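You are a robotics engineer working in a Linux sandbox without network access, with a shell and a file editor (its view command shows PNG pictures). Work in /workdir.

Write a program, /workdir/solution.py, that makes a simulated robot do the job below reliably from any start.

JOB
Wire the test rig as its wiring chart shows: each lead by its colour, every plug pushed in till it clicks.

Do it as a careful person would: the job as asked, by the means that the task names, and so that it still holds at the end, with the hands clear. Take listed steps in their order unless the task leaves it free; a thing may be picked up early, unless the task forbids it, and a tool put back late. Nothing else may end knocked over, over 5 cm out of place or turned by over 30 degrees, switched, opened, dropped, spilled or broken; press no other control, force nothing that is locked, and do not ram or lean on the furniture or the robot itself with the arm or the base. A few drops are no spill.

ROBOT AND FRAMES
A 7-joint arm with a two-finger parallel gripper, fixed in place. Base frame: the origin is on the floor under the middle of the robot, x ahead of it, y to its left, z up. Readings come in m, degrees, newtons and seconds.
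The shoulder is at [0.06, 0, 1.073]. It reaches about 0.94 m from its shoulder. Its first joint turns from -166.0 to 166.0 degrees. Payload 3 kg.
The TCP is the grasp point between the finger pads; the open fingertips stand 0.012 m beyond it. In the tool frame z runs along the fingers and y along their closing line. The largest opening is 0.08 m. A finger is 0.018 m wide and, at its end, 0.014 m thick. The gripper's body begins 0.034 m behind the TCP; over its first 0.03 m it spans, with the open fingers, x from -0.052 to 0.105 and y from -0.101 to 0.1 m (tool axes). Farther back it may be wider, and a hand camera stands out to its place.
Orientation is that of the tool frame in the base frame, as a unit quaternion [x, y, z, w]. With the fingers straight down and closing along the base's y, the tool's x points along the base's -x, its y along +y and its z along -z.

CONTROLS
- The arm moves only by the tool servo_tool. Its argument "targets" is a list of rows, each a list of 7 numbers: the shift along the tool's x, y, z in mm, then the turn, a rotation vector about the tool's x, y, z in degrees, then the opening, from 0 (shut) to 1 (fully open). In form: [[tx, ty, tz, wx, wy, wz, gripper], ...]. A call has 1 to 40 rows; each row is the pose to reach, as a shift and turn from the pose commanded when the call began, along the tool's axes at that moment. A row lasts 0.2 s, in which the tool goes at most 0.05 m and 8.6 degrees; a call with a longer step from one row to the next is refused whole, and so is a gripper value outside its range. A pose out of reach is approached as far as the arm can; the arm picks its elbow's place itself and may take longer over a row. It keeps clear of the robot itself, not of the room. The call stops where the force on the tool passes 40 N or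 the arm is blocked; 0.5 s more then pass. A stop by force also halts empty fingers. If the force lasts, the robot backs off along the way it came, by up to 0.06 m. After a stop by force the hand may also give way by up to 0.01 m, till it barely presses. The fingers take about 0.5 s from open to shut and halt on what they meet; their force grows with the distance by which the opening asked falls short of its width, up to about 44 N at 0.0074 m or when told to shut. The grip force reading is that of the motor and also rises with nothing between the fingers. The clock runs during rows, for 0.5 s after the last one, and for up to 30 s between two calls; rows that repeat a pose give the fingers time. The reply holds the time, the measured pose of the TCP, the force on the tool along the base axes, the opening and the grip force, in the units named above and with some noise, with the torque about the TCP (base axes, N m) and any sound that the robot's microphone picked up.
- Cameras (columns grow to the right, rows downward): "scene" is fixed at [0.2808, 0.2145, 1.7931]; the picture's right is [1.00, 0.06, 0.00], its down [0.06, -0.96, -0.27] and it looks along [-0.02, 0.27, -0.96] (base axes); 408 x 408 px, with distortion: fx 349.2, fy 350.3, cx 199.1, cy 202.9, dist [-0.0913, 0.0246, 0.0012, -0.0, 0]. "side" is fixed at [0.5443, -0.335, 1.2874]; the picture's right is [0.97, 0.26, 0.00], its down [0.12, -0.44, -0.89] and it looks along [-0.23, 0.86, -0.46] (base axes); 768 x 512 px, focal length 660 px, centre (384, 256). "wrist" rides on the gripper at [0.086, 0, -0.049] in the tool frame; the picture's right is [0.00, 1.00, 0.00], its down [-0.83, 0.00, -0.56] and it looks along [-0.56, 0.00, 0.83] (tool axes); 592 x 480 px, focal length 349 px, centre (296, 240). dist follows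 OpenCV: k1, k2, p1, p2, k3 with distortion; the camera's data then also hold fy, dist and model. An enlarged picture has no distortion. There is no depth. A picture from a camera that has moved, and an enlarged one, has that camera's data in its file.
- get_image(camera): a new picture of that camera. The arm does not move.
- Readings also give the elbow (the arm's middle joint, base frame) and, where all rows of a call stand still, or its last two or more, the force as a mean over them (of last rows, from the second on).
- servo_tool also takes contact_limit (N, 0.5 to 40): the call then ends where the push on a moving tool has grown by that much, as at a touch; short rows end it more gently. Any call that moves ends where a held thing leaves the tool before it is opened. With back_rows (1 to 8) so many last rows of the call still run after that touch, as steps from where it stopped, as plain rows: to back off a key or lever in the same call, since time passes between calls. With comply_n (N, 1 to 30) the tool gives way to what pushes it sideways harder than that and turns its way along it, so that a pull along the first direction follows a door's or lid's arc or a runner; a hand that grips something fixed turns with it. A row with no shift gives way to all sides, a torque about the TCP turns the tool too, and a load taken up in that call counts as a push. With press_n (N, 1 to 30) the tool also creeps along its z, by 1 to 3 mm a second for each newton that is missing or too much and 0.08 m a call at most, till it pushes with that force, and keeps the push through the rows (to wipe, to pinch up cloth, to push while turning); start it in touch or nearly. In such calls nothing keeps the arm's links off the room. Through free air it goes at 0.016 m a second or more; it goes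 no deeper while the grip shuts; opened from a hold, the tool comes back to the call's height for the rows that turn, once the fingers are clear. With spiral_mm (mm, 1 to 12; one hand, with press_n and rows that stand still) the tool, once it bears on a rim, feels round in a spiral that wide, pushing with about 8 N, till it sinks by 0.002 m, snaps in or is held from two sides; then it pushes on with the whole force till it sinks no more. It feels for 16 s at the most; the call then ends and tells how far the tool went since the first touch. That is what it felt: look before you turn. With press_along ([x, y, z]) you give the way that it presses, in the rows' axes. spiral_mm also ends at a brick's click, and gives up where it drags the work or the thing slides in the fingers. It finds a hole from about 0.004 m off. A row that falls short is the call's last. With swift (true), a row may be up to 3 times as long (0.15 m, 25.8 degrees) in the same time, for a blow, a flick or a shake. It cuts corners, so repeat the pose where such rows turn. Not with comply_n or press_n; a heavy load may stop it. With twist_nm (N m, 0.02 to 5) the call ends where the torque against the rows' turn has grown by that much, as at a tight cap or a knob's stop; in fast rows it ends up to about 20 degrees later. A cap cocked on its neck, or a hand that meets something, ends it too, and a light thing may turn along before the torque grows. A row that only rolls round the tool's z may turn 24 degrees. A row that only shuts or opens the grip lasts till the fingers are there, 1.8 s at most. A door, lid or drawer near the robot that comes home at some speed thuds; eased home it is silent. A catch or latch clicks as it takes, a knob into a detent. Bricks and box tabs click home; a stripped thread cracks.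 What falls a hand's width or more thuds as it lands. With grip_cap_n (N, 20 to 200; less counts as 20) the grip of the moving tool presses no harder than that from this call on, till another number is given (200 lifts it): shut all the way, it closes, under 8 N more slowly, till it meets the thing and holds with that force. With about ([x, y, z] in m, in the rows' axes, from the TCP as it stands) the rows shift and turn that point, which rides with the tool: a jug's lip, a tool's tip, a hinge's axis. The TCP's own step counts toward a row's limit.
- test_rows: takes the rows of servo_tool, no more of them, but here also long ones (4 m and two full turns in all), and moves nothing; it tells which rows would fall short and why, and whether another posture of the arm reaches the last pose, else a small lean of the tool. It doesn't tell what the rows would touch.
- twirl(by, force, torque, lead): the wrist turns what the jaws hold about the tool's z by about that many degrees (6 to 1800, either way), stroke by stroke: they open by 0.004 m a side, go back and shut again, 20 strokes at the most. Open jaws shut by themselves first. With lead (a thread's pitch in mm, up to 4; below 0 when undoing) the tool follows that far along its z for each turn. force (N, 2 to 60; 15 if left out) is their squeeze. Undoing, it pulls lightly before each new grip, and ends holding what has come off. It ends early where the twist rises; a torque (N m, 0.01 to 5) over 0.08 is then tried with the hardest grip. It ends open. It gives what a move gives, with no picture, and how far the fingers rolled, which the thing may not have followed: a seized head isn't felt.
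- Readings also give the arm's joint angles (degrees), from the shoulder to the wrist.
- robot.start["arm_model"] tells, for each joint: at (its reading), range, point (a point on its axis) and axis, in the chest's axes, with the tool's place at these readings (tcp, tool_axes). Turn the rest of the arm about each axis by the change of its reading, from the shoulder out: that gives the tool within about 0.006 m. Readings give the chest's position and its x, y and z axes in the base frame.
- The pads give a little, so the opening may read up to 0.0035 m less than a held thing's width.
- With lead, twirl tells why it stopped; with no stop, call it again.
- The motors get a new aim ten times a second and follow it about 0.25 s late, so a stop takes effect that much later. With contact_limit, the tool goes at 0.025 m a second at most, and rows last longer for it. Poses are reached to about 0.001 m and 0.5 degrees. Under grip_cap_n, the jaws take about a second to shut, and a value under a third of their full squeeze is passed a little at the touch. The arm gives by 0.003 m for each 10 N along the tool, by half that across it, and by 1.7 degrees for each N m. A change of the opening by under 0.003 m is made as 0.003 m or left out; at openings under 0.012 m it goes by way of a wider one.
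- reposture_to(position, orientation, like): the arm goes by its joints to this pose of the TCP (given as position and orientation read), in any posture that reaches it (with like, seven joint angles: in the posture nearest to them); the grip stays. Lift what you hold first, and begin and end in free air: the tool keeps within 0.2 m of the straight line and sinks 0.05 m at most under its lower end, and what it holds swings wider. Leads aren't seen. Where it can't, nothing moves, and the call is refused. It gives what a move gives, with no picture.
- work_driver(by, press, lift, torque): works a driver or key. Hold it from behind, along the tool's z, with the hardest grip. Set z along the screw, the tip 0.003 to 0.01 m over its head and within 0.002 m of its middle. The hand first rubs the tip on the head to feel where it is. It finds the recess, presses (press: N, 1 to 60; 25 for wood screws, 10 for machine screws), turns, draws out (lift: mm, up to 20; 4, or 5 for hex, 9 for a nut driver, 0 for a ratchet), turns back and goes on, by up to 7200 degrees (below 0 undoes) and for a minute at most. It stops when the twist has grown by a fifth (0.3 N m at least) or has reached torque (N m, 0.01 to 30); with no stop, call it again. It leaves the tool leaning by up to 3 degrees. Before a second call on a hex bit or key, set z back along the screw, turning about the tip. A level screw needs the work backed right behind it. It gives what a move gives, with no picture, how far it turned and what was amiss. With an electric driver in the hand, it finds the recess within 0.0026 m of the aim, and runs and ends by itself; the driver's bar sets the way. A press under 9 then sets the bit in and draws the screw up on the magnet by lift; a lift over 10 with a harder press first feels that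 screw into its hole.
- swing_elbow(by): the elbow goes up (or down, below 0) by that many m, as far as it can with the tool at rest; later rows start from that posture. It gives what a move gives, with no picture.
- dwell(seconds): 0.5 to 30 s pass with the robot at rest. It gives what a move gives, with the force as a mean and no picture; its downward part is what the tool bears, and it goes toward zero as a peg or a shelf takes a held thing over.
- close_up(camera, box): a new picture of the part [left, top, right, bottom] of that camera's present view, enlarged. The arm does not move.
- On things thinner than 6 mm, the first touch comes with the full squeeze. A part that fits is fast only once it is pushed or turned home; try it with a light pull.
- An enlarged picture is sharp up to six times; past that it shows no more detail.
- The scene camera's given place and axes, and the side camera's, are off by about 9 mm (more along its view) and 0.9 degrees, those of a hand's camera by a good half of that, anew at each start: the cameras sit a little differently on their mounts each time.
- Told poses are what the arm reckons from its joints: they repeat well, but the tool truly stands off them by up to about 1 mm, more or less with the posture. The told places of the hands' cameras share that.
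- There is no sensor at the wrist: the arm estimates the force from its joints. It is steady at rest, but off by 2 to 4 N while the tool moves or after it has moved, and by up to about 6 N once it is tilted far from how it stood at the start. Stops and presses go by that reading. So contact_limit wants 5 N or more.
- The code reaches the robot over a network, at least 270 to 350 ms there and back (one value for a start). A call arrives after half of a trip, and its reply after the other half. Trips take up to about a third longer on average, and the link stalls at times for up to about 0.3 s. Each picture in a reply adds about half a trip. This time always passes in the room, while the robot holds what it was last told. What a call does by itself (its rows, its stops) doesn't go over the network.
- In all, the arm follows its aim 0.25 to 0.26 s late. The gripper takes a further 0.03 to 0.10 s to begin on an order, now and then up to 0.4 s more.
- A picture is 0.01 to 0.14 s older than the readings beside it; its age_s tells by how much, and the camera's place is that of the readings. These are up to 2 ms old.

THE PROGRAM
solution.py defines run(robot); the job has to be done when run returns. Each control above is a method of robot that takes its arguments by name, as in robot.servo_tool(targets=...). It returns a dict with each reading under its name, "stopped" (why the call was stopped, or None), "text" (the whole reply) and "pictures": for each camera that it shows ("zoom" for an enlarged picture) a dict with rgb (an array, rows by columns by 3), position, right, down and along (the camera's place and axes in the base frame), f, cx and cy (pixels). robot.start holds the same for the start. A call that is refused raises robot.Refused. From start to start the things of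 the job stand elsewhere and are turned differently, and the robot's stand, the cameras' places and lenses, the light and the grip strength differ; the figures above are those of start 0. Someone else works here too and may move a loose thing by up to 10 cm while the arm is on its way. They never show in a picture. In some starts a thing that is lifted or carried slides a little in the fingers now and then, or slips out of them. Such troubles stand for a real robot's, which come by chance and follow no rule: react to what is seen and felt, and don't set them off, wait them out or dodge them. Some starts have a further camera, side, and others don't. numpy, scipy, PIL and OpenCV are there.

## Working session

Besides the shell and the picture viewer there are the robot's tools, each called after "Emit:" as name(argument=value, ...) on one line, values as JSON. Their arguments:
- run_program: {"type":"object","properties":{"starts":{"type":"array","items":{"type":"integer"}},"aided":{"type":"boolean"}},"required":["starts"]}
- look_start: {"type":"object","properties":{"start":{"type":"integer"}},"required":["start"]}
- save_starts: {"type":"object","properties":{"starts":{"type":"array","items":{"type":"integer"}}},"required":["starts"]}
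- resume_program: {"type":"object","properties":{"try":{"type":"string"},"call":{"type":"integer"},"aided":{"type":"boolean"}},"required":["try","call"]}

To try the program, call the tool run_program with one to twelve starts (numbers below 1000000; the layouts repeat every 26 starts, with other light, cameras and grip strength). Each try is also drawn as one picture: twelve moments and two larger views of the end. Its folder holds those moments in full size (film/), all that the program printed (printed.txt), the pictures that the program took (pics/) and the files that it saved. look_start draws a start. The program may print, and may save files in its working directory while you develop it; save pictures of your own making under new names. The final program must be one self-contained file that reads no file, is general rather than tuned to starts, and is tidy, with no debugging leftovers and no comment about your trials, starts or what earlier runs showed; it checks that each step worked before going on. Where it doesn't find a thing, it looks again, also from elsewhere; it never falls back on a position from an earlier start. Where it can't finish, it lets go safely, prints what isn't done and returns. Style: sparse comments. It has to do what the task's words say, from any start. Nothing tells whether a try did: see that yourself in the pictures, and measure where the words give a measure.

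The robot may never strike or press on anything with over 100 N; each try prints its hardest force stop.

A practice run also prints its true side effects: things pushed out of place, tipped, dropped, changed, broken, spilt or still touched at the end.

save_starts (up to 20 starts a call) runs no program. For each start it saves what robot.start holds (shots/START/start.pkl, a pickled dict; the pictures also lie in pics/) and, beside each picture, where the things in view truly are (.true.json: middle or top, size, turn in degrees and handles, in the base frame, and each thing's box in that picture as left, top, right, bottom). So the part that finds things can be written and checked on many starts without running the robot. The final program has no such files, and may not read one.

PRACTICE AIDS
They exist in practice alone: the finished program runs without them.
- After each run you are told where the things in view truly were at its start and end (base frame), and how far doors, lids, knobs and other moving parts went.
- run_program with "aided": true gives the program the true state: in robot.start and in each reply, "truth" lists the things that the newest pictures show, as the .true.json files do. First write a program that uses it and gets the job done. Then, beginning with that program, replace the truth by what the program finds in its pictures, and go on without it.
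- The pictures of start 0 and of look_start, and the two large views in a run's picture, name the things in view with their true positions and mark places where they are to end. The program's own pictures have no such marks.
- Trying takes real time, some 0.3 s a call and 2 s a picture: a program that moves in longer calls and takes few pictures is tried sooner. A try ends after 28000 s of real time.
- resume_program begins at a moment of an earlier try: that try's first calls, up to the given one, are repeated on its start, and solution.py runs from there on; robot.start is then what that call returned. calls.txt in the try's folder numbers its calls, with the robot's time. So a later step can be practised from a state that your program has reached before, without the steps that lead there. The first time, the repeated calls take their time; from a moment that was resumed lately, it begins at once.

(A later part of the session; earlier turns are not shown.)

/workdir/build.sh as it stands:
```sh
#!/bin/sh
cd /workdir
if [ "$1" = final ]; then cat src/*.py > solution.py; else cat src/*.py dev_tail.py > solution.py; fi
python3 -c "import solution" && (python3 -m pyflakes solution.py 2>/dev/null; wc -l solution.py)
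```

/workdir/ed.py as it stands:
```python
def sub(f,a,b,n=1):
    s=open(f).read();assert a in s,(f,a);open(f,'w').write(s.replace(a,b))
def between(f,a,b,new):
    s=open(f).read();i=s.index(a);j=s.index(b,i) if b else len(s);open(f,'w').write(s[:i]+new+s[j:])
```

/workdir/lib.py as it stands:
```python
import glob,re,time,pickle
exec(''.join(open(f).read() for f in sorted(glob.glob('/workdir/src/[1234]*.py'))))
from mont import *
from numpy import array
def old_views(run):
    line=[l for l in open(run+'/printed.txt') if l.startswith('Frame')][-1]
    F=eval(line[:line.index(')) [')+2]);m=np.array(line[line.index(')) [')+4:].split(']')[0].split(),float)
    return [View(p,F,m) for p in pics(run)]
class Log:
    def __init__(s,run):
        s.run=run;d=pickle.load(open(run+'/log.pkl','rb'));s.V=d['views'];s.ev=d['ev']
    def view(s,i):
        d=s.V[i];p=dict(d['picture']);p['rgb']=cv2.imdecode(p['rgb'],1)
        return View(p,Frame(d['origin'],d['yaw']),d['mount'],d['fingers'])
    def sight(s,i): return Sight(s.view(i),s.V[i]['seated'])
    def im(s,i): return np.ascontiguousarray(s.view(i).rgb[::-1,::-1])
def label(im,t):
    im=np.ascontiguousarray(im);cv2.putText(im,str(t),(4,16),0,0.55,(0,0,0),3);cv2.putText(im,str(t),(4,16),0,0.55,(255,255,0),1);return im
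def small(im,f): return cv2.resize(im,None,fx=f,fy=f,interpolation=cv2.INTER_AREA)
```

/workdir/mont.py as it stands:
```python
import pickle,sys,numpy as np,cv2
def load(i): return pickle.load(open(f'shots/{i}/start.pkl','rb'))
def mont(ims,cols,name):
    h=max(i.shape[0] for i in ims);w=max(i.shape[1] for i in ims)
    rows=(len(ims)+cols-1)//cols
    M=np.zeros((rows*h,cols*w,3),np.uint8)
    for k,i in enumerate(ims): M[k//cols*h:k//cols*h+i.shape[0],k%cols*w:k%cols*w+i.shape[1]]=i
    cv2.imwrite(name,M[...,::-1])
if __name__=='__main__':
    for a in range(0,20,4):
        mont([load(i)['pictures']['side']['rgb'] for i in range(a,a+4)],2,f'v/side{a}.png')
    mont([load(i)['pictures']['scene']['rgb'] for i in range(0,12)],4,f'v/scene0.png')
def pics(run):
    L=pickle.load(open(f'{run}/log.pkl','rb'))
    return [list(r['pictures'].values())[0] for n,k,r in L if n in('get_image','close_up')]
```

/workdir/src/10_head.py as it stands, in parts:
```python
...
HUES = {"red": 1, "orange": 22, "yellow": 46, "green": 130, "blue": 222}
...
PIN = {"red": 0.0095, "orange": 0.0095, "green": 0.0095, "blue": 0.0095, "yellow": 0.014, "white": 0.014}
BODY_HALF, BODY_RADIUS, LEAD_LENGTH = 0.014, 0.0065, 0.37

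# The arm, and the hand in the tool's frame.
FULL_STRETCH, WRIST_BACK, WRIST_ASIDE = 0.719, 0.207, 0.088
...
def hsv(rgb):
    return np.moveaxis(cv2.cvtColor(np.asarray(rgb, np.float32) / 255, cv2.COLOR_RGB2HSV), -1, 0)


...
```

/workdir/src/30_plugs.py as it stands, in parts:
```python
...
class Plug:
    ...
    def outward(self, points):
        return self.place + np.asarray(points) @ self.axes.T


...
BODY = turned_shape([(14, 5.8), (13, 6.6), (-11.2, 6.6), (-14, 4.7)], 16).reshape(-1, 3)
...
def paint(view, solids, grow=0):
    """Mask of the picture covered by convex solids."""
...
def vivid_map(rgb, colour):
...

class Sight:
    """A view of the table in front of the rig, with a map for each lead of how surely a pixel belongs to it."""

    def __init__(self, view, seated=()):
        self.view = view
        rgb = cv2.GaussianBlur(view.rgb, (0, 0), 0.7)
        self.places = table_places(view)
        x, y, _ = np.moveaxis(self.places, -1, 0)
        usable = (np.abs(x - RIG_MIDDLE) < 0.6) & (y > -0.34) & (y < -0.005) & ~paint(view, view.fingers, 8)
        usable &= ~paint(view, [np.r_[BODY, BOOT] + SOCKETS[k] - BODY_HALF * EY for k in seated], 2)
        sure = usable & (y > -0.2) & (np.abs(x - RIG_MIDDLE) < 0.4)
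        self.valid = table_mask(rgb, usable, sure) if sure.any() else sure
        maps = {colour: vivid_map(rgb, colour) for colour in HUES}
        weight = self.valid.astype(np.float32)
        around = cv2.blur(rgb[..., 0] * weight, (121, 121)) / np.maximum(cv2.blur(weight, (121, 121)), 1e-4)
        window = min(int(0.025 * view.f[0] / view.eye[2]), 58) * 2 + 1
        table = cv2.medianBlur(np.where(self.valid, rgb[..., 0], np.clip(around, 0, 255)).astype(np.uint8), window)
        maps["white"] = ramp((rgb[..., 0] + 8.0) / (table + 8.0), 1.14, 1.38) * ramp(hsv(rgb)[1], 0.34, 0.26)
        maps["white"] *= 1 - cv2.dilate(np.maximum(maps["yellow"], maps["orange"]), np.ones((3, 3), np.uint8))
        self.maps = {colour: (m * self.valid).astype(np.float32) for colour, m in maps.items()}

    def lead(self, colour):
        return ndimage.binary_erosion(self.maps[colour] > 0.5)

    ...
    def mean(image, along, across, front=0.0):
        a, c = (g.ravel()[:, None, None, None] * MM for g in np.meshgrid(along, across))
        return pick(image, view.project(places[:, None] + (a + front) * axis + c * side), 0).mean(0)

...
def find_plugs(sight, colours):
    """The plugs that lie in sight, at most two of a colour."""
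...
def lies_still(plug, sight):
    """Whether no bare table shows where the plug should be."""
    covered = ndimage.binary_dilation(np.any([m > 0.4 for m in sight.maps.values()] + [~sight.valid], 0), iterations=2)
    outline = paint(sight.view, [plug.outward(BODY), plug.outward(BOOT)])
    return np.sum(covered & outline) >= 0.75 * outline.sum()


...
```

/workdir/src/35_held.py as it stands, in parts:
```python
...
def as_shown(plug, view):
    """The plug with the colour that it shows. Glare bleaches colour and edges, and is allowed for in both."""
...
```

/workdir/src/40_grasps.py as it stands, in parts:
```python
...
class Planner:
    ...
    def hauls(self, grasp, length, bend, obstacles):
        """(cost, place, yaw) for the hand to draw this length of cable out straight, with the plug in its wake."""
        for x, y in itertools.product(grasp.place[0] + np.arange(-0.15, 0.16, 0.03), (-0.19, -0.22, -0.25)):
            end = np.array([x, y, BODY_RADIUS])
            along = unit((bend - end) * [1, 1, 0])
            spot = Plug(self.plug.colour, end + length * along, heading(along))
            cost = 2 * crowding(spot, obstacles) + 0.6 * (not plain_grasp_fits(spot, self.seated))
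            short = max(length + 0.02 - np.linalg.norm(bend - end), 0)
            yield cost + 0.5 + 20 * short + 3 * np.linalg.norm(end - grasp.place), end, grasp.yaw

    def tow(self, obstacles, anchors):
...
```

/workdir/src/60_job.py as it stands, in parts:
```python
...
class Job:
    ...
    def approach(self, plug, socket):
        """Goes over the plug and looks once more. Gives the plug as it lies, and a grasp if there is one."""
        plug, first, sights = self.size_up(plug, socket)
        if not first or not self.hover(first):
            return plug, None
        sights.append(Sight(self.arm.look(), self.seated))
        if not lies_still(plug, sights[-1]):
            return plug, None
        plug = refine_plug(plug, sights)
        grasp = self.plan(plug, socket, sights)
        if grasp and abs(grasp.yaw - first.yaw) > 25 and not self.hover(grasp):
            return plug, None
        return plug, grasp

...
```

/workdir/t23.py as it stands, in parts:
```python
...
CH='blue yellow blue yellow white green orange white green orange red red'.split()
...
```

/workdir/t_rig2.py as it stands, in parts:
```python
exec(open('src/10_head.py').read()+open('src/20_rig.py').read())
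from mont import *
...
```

View /workdir/v/a.png

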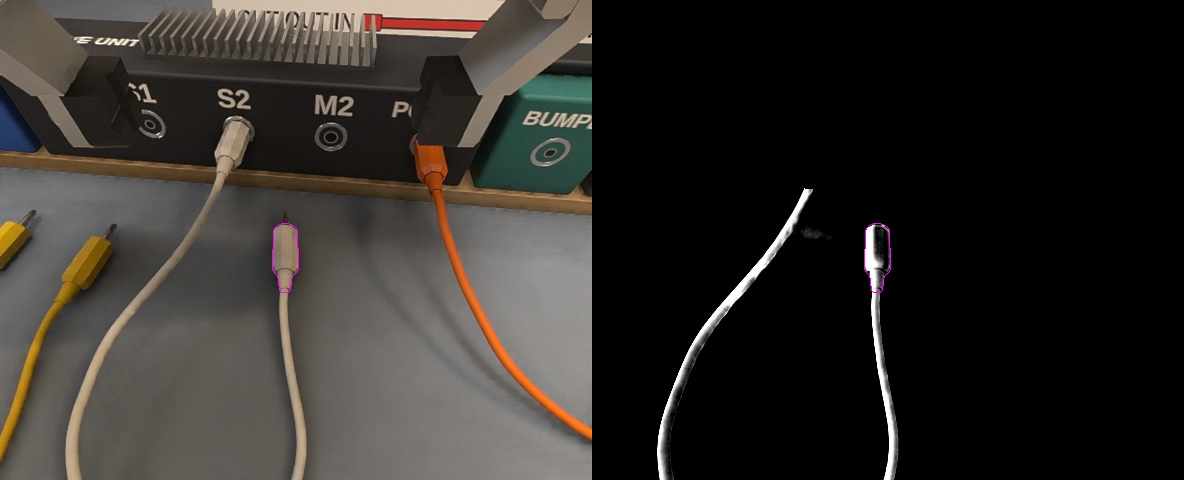

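```bash
cd /workdir && cat > t27.py <<'E'
from lib import *
import sys
for run in sys.argv[1:]:
    L=Log('runs/'+run);out=[]
    for name,n,a,r in L.ev:
        if name=='lies_still' and a[0][1]['colour']=='white' and len(out)<3:
            plug=Plug(**a[0][1]);s=L.sight(a[1][1]);rgb=cv2.GaussianBlur(s.view.rgb,(0,0),0.7)
            o=ndimage.binary_erosion(paint(s.view,[plug.outward(BODY)]),iterations=3)
            t=np.median(rgb[s.valid],0)
            out.append(f'{np.median(rgb[o],0).astype(int).tolist()} s{np.percentile(hsv(rgb)[1][o],80):.2f} map{s.maps["white"][o].mean():.2f}')
    print(run,'table',t.astype(int).tolist(),*out)
E
python3 t27.py $(cd runs; ls -d 031* 029* 026* 022*)
```

```text
022_start227 table [93, 103, 111] [163, 159, 153] s0.15 map0.99 [154, 147, 138] s0.15 map0.99
022_start228 table [98, 101, 106] [142, 127, 117] s0.24 map0.97 [121, 110, 101] s0.23 map0.99 [150, 139, 127] s0.17 map0.98
022_start229 table [92, 95, 95] [117, 110, 96] s0.25 map0.87 [127, 118, 103] s0.23 map0.89 [148, 139, 123] s0.23 map0.93
022_start230 table [117, 122, 125] [121, 115, 105] s0.18 map0.99 [124, 119, 107] s0.19 map0.80 [172, 166, 152] s0.13 map0.99
022_start231 table [94, 97, 96] [157, 149, 134] s0.22 map0.95 [154, 145, 128] s0.20 map0.98
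022_start232 table [100, 104, 97] [152, 145, 122] s0.27 map0.86 [118, 112, 92] s0.29 map0.70 [163, 156, 132] s0.21 map0.99
022_start233 table [103, 107, 114] [144, 137, 131] s0.16 map0.99 [115, 109, 98] s0.24 map0.72 [152, 145, 139] s0.13 map0.99
022_start235 table [107, 113, 111] [160, 154, 136] s0.20 map0.99 [155, 150, 127] s0.28 map0.69 [153, 148, 130] s0.20 map0.98
022_start236 table [91, 90, 86] [155, 140, 120] s0.27 map0.84 [139, 128, 108] s0.27 map0.85 [140, 125, 106] s0.27 map0.83
022_start238 table [108, 111, 114] [162, 154, 146] s0.20 map0.99 [175, 164, 150] s0.23 map0.97
022_start244 table [133, 133, 132] [171, 156, 140] s0.25 map0.95 [166, 151, 130] s0.26 map0.90 [202, 186, 163] s0.22 map0.97
022_start247 table [141, 150, 152] [172, 164, 147] s0.23 map0.99 [174, 165, 149] s0.19 map0.94 [217, 209, 190] s0.15 map0.99
026_start255 table [115, 119, 118] [142, 134, 116] s0.25 map0.88 [150, 139, 121] s0.23 map0.89 [165, 155, 136] s0.25 map0.91
026_start257 table [119, 123, 121] [193, 185, 168] s0.21 map0.98 [190, 179, 157] s0.19 map0.98
026_start271 table [104, 108, 108] [170, 159, 145] s0.24 map0.96 [164, 153, 137] s0.21 map0.96
026_start273 table [116, 122, 123] [141, 136, 124] s0.22 map0.99 [122, 115, 100] s0.22 map0.99 [178, 171, 154] s0.16 map0.99
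026_start281 table [106, 101, 96] [181, 159, 131] s0.32 map0.65 [171, 147, 121] s0.31 map0.64 [173, 151, 124] s0.34 map0.58
026_start283 table [117, 124, 124] [142, 141, 126] s0.19 map0.99 [133, 134, 122] s0.21 map0.61 [179, 173, 155] s0.17 map0.98
029_start262 table [107, 111, 113] [150, 144, 132] s0.19 map1.00 [135, 129, 116] s0.18 map0.99 [159, 152, 138] s0.16 map0.99
029_start266 table [101, 103, 101] [132, 120, 102] s0.29 map0.84 [121, 110, 94] s0.25 map0.94 [164, 151, 132] s0.22 map0.99
029_start269 table [158, 164, 163] [234, 224, 200] s0.24 map0.99 [221, 209, 181] s0.21 map0.98 [242, 232, 209] s0.16 map0.99
029_start270 table [106, 100, 95] [169, 143, 122] s0.33 map0.58 [215, 192, 173] s0.22 map0.94 [167, 146, 127] s0.34 map0.62
029_start297 table [84, 93, 102] [134, 128, 123] s0.16 map0.99 [141, 134, 130] s0.13 map0.99
029_start299 table [105, 110, 109] [154, 148, 133] s0.25 map0.93 [137, 128, 111] s0.24 map0.98 [170, 165, 148] s0.19 map0.99
029_start307 table [96, 103, 106] [172, 167, 152] s0.23 map0.99 [157, 150, 134] s0.18 map0.98
029_start309 table [135, 139, 137] [139, 131, 115] s0.21 map0.97 [125, 118, 106] s0.26 map0.62 [177, 166, 148] s0.20 map0.97
029_start325 table [107, 105, 99] [157, 143, 123] s0.27 map0.87 [155, 141, 120] s0.26 map0.89 [168, 153, 133] s0.23 map0.98
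029_start333 table [88, 95, 102] [140, 136, 127] s0.19 map0.97 [125, 120, 110] s0.16 map0.97
031_start344 table [96, 98, 98] [162, 151, 136] s0.25 map0.90 [152, 139, 119] s0.26 map0.91 [164, 153, 136] s0.25 map0.88
031_start347 table [133, 139, 135] [202, 195, 171] s0.24 map0.98 [197, 189, 163] s0.21 map0.96 [219, 212, 184] s0.19 map0.99
031_start348 table [90, 95, 94] [124, 117, 103] s0.23 map0.96 [210, 205, 186] s0.12 map0.95 [138, 134, 117] s0.26 map0.90
031_start351 table [132, 136, 140] [187, 174, 159] s0.21 map0.99 [189, 177, 162] s0.18 map0.97 [208, 198, 182] s0.15 map0.92
031_start359 table [68, 69, 70] [137, 127, 110] s0.27 map0.87 [120, 110, 96] s0.25 map0.89
031_start361 table [101, 103, 105] [161, 152, 142] s0.22 map0.98 [167, 153, 139] s0.19 map0.99
031_start377 table [112, 112, 110] [144, 135, 119] s0.27 map0.87 [123, 112, 95] s0.27 map0.86 [157, 145, 128] s0.22 map0.97
031_start385 table [126, 131, 133] [169, 161, 146] s0.22 map0.95 [175, 163, 145] s0.20 map0.95
031_start403 table [86, 83, 78] [149, 134, 114] s0.34 map0.60 [147, 128, 103] s0.34 map0.45 [126, 108, 86] s0.34 map0.42
031_start411 table [122, 120, 117] [209, 187, 158] s0.31 map0.75 [194, 171, 142] s0.30 map0.70
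```

```bash
cd /workdir && rm -rf src_bak3 && cp -r src src_bak3 && cat > t28.py <<'E'
# plug finding on logged survey/size_up views: scores of expected plugs
from lib import *
import sys
res={}
for run in sys.argv[2:]:
    L=Log('runs/'+run)
    for name,n,a,r in L.ev:
        if name=='lies_still':
            plug=Plug(**a[0][1]);i=a[1][1]
            for j in (i-1,i):
                s=L.sight(j);f=[p for p in find_plugs(s,[plug.colour]) if np.linalg.norm(p.place-plug.place)<0.015]
                res[run,j,plug.colour]=(max([p.score for p in f],default=0),lies_still(plug,s),{c:int(s.lead(c).sum()) for c in PIN})
pickle.dump(res,open(sys.argv[1],'wb'))
E
R="031_start403 031_start411 026_start281 029_start270 029_start297 022_start227 029_start269 031_start359 022_start232"
python3 t28.py y0.pkl $R
python3 - <<'E'
from ed import *
sub('src/30_plugs.py','''        maps = {colour: vivid_map(rgb, colour) for colour in HUES}
''','''        rgb = without_cast(rgb, rgb[sure]) if sure.any() else rgb
        maps = {colour: vivid_map(rgb, colour) for colour in HUES}
''')
sub('src/30_plugs.py','''class Sight:
''','''def without_cast(rgb, table):
    """The picture with the camera's colour cast taken out, judged by pixels of the table's top."""
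    cast = (np.median(table, 0) + 1) / TABLE_TINT
    return np.minimum(rgb / np.clip(cast / cast[0], 0.82, 1.18), 255).astype(np.uint8)


class Sight:
''')
sub('src/10_head.py','''BODY_HALF, BODY_RADIUS, LEAD_LENGTH = 0.014, 0.0065, 0.37
''','''BODY_HALF, BODY_RADIUS, LEAD_LENGTH = 0.014, 0.0065, 0.37
TABLE_TINT = np.array([1, 1.06, 1.1])
''')
sub('src/40_grasps.py','''            yield cost + 0.5 + 20 * short + 3 * np.linalg.norm(end - grasp.place), end, grasp.yaw
''','''            way = np.linalg.norm(end - grasp.place)
            if way > 0.04:
                yield cost + 0.5 + 20 * short + 3 * way, end, grasp.yaw
''')
sub('src/60_job.py','''        if not lies_still(plug, sights[-1]):
            return plug, None
''','''        if not lies_still(plug, sights[-1]):
            self.tried.append(first)
            return plug, None
''')
E
python3 t28.py y1.pkl $R
python3 - <<'E'
import pickle,numpy as np
a,b=(pickle.load(open(f'y{i}.pkl','rb')) for i in (0,1))
for c in 'red orange yellow green blue white'.split():
    K=[k for k in a if k[2]==c];print(c,len(K),np.mean([a[k][0] for k in K]).round(3),np.mean([b[k][0] for k in K]).round(3),sum(not a[k][1] for k in K),sum(not b[k][1] for k in K))
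for k in a:
    if abs(a[k][0]-b[k][0])>0.12: print(k,round(a[k][0],2),round(b[k][0],2))
for run in sorted({k[0] for k in a}):
    print(run,{c:round(sum(b[k][2][c] for k in a if k[0]==run)/sum(a[k][2][c] for k in a if k[0]==run),2) for c in 'red orange yellow green blue white'.split()})
E
```

```text
red 38 0.988 0.987 0 0
orange 50 0.999 1.0 0 0
yellow 54 0.931 0.936 0 0
green 74 0.939 0.95 0 0
blue 58 0.965 0.985 0 0
white 66 0.716 0.843 14 9
('031_start403', 40, 'white') 0.74 1.0
('031_start403', 41, 'white') 0.62 1.0
('031_start403', 46, 'white') 0.79 1.0
('031_start403', 47, 'white') 0.57 1.0
('031_start403', 53, 'white') 0.51 1.0
('031_start403', 59, 'white') 0 1.0
('031_start403', 65, 'white') 0.52 1.0
('031_start403', 71, 'white') 0.5 1.0
('031_start403', 116, 'blue') 0.66 0.91
('031_start403', 122, 'white') 0.69 1.0
('031_start403', 125, 'white') 0.75 1.0
('031_start403', 126, 'white') 0.83 1.0
('031_start411', 30, 'white') 0.82 1.0
('031_start411', 35, 'white') 0.81 0.99
('031_start411', 79, 'green') 0.84 1.0
('026_start281', 30, 'white') 0.79 1.0
('026_start281', 31, 'white') 0.71 0.97
('026_start281', 36, 'white') 0.69 1.0
('026_start281', 39, 'white') 0.8 1.0
('026_start281', 40, 'white') 0.7 0.98
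('026_start281', 101, 'green') 0.79 1.0
('026_start281', 166, 'blue') 0.7 0.91
('029_start270', 55, 'white') 0.81 1.0
('029_start270', 56, 'white') 0.7 1.0
('029_start270', 60, 'white') 0.81 1.0
('029_start270', 65, 'white') 0.69 1.0
('029_start270', 66, 'white') 0.64 1.0
('029_start270', 80, 'blue') 0.84 0.97
('022_start232', 60, 'white') 0.57 0.77
022_start227 {'red': 1.0, 'orange': 1.01, 'yellow': 1.06, 'green': 1.0, 'blue': 0.97, 'white': 1.0}
022_start232 {'red': 0.96, 'orange': 0.95, 'yellow': 0.93, 'green': 1.02, 'blue': 1.05, 'white': 1.02}
026_start281 {'red': 0.89, 'orange': 0.7, 'yellow': 1.03, 'green': 1.04, 'blue': 1.16, 'white': 1.33}
029_start269 {'red': 0.97, 'orange': 0.93, 'yellow': 0.95, 'green': 1.03, 'blue': 1.03, 'white': 1.0}
029_start270 {'red': 0.93, 'orange': 0.93, 'yellow': 0.94, 'green': 1.06, 'blue': 1.1, 'white': 1.15}
029_start297 {'red': 0.99, 'orange': 1.02, 'yellow': 1.03, 'green': 1.01, 'blue': 0.96, 'white': 1.0}
031_start359 {'red': 0.97, 'orange': 0.94, 'yellow': 0.99, 'green': 1.02, 'blue': 1.03, 'white': 1.02}
031_start403 {'red': 0.92, 'orange': 0.91, 'yellow': 0.94, 'green': 1.03, 'blue': 1.11, 'white': 1.21}
031_start411 {'red': 0.94, 'orange': 0.77, 'yellow': 1.02, 'green': 1.03, 'blue': 1.08, 'white': 1.17}
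```

```bash
cd /workdir && cat > t29.py <<'E'
from t23 import *
import collections
D=collections.defaultdict(list);_cn=colour_name
import lib
def cn(rgb,pale):
    global last
    last=hsv(np.reshape(rgb,(1,1,3))).ravel();return _cn(rgb,pale)
lib.colour_name=cn
for run in sys.argv[1:]:
  L=Log('runs/'+run)
  for name,n,a,r in L.ev:
    if name=='fit_held':
        p=Plug(**r[1]);q=as_shown(p,L.view(a[1][1]));c=CH[a[2]]
        D[c].append([(last[0]+60)%360-60,last[1],last[2],p.score])
        if q.colour!=c: print(run,n,c,q.colour,last)
for c in D: print(c,len(D[c]),np.min(D[c],0).round(2),np.max(D[c],0).round(2))
E
python3 t29.py $(cd runs; ls -d 031* 029* 026* 022*); cat src/25_chart.py src/20_rig.py
```

```text
red 78 [1.38 0.74 0.26 0.42] [7.87 0.83 0.64 0.66]
white 77 [1.5e+01 1.0e-02 3.9e-01 3.8e-01] [55.    0.27  0.78  0.7 ]
green 76 [114.67   0.51   0.23   0.33] [136.6    0.59   0.47   0.63]
orange 81 [20.73  0.81  0.36  0.33] [26.33  0.89  0.93  0.71]
yellow 76 [39.52  0.81  0.42  0.4 ] [46.31  0.89  0.92  0.7 ]
blue 77 [219.49   0.6    0.28   0.44] [226.78   0.73   0.66   0.67]
def chart_corners(view):
    """Pixels of the sheet's corners, clockwise from its upper left; None if there is no whole sheet."""
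    light = cv2.GaussianBlur(view.rgb.min(2), (0, 0), 1)
    mask = (light > (np.percentile(light, 95) + np.median(light)) / 2).astype(np.uint8)
    outlines, _ = cv2.findContours(mask, cv2.RETR_EXTERNAL, cv2.CHAIN_APPROX_SIMPLE)
    if not outlines:
        return None
    outline = max(outlines, key=cv2.contourArea)
    corners = cv2.convexHull(outline)[:, 0].astype(float)

    def cross(a, b):
        return a[:, 0] * b[:, 1] - a[:, 1] * b[:, 0]

    while len(corners) > 4:  # drop the side that adds the least area when its neighbours are drawn on
        sides = np.roll(corners, -1, 0) - corners
        before, after = np.roll(sides, 1, 0), np.roll(sides, -1, 0)
        beyond = cross(sides, after) / (cross(before, after) + 1e-9)
        k = np.where(beyond >= 0, np.abs(beyond * cross(before, sides)), np.inf).argmin()
        corners[k] += beyond[k] * before[k]
        corners = np.delete(corners, (k + 1) % len(corners), 0)
    area = cv2.contourArea(corners.astype(np.float32))
    if len(corners) < 4 or area < 0.05 * light.size or cv2.contourArea(outline) < 0.8 * area:
        return None
    rays = view.rays(corners)
    rays /= rays[:, 1:2]
    low, high = np.split(np.argsort(rays[:, 2]), 2)
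    return corners[[*high[np.argsort(rays[high, 0])], *low[np.argsort(-rays[low, 0])]]]


def read_chart(view):
    """The colour that the chart gives to each socket; None if it can't be read."""
    corners = chart_corners(view)
    if corners is None:
        return None
    flatten = cv2.getPerspectiveTransform(np.float32(corners), np.float32([[0, 0], [600, 0], [600, 450], [0, 450]]))
    sheet = cv2.warpPerspective(view.rgb, flatten, (600, 450)).astype(np.float32)
    paper = np.percentile(sheet[172:186], 70, axis=0)
    sheet = cv2.GaussianBlur(np.minimum(sheet / ndimage.median_filter(paper, (61, 1)), 1), (0, 0), 0.8)
    _, s, v = hsv(255 * sheet)
    colours = []
    for column in (44.5 + 790 * SOCKETS[:, 0]).round().astype(int):
        beside = sheet[88:116, column - 12:column + 13].min(2).mean(1)
        row = 88 + np.diff(beside).argmax() + 4  # the wire's stub begins under the drawn module
        stub = np.s_[row:row + 6, column - 9:column + 10]
        colours.append(colour_name(255 * sheet[stub].mean(0)[(s * v)[stub].mean(0).argmax()], 0.25))
    return colours if all(colours.count(c) == 2 for c in colours) else None


# ---------------------------------------------------------------- rig and chart

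def colour_blobs(view):
    h, s, v = hsv(cv2.GaussianBlur(view.rgb, (0, 0), 0.8))
    blobs = {}
    for name, (hue, spread, saturation) in MARK_HUES.items():
        mask = ((hue_gap(h, hue) < spread) & (s > saturation) & (v > 0.12)).astype(np.uint8)
        if name != "yellow":
            mask = cv2.morphologyEx(cv2.medianBlur(mask, 3), cv2.MORPH_CLOSE, np.ones((11, 11), np.uint8))
        count, _, stats, centres = cv2.connectedComponentsWithStats(cv2.medianBlur(mask, 5))
        order = sorted(range(1, count), key=lambda i: -stats[i, 4])[:8]
        blobs[name] = [(centres[i], np.sqrt(stats[i, 4])) for i in order if stats[i, 4] >= 20]
    return blobs


def find_rig(view):
    """The rig's (x, y, z, yaw) in the view's frame, from the row of its coloured parts; None if unseen."""
    blobs = colour_blobs(view)
    marks = np.array([m[1] for m in RIG_MARKS]) * MM

    def matches(pose):
        places = Frame(pose[:3], pose[3]).outward(marks)
        found = []
        for k, ((name, _, size), place, uv) in enumerate(zip(RIG_MARKS, places, view.project(places))):
            scale = max((place - view.eye) @ view.axes[:, 2], 0.05) / view.f[0]
            near = [(np.linalg.norm(c - uv) * scale, k, tuple(c)) for c, side in blobs[name]
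                    if 0.5 < side * scale / (size * MM) < 1.7]
            if near and min(near)[0] < 0.025:
                found.append(min(near))
        return found

    best, best_score = None, 0
    for i, j in itertools.combinations(range(len(marks)), 2):
        length = marks[j, 0] - marks[i, 0]
        for (a, _), (b, _) in itertools.product(blobs[RIG_MARKS[i][0]], blobs[RIG_MARKS[j][0]]):
            rays = view.rays([a, b])
            if length < 0.3 or rays[:, 2].max() > -0.1 or np.allclose(a, b):
                continue
            rays /= -rays[:, 2:]
            span = rays[1] - rays[0]
            yaw = np.degrees(np.arctan2(span[1], span[0]))
            first = view.eye + rays[0] * length / np.linalg.norm(span)
            pose = np.r_[first - turn("z", yaw) @ marks[i], yaw]
            found = matches(pose)
            score = sum(1 - 20 * miss for miss, _, _ in found)
            if len(found) >= 4 and score > best_score:
                best, best_score = (pose, found), score
    if best is None:
        return None
    pose, found = best
    seen, pixels = marks[[f[1] for f in found]], np.array([f[2] for f in found])
    return least_squares(lambda q: (view.project(Frame(q[:3], q[3]).outward(seen)) - pixels).ravel(),
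                         pose, loss="soft_l1", x_scale=[0.01, 0.01, 0.01, 1]).x


RING_STEP = 0.00025


def ring_scores(view, socket, reach):
    """How well a socket's metal ring fits at each shift over the rig's face."""
    t = np.arange(-44, 45) * RING_STEP
    radius = np.hypot(*np.meshgrid(t, t))
    ring = np.exp(-0.5 * ((radius - 0.0078) / 0.001) ** 2).astype(np.float32)
    mask = ((radius > 0.005) & (radius < 0.0108)).astype(np.float32)
    g = np.arange(-44 - round(reach / RING_STEP), 45 + round(reach / RING_STEP)) * RING_STEP
    face = view.sample(grid(socket, EX, EZ, g, g)).min(2).astype(np.float32)
    scores = cv2.matchTemplate(face, ring, cv2.TM_CCOEFF_NORMED, mask=mask)
    return np.where(np.abs(scores) <= 1, scores, 0)


def ring_peak(scores):
    inner = scores[1:-1, 1:-1]
    i, j = np.array(np.unravel_index(inner.argmax(), inner.shape)) + 1

    def between(a, b, c):
        return np.clip(0.5 * (a - c) / min(a - 2 * b + c, -1e-9), -1, 1)

    middle = len(scores) // 2
    shift = [j - middle + between(*scores[i, j - 1:j + 2]), 0, i - middle + between(*scores[i - 1:i + 2, j])]
    return np.array(shift) * RING_STEP, scores[i, j]


def ring_shift(view, socket, reach=0.003):
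    """How far a socket's ring shows from where it should be, and how clearly."""
    return ring_peak(ring_scores(view, socket, reach))


def find_rings(view, reach):
    """(socket number, pixel) of each ring that shows clearly within reach of where it should be."""
    clear = [k for k, s in enumerate(SOCKETS) if view.shows(s, 25)
             and np.sum((s - view.eye) ** 2) / -view.eye[1] / view.f[0] < 0.0016]
    if not clear:
        return []
    shift, _ = ring_peak(sum(np.maximum(ring_scores(view, SOCKETS[k], reach), 0) ** 2 for k in clear))
    rings = []
    for k in clear:
        fine, score = ring_shift(view, SOCKETS[k] + shift, 0.004)
        if score > 0.55:
            rings.append((k, view.project(SOCKETS[k] + shift + fine)))
    return rings


def adjust(sightings, frame, table=None):
    """Fits the rig's frame and the hand camera's mount to ring sightings, and to the table's height if given."""
    def misses(q):
        moved, mount = frame.then(np.r_[q[:3] * MM, q[3]]), np.r_[q[4:7] * MM, np.radians(q[7:])]
        out = [(View(picture, moved, mount).project(SOCKETS[[k for k, _ in rings]]) - [uv for _, uv in rings]).ravel()
               for picture, rings in sightings if rings]
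        out += [q[4:7] / 8, q[7:] / 0.8, [0 if table is None else (moved.origin[2] - table) / MM * 30]]
        return np.concatenate(out)

    fit = least_squares(misses, np.zeros(10))
    fit = least_squares(misses, fit.x, loss="soft_l1")
    q = fit.x
    return (frame.then(np.r_[q[:3] * MM, q[3]]), np.r_[q[4:7] * MM, np.radians(q[7:])],
            float(np.sqrt(np.mean(fit.fun[:-7] ** 2))))
```

```bash
cd /workdir && ./build.sh && awk 'length>120' src/*.py
```

```text
1561 solution.py
```

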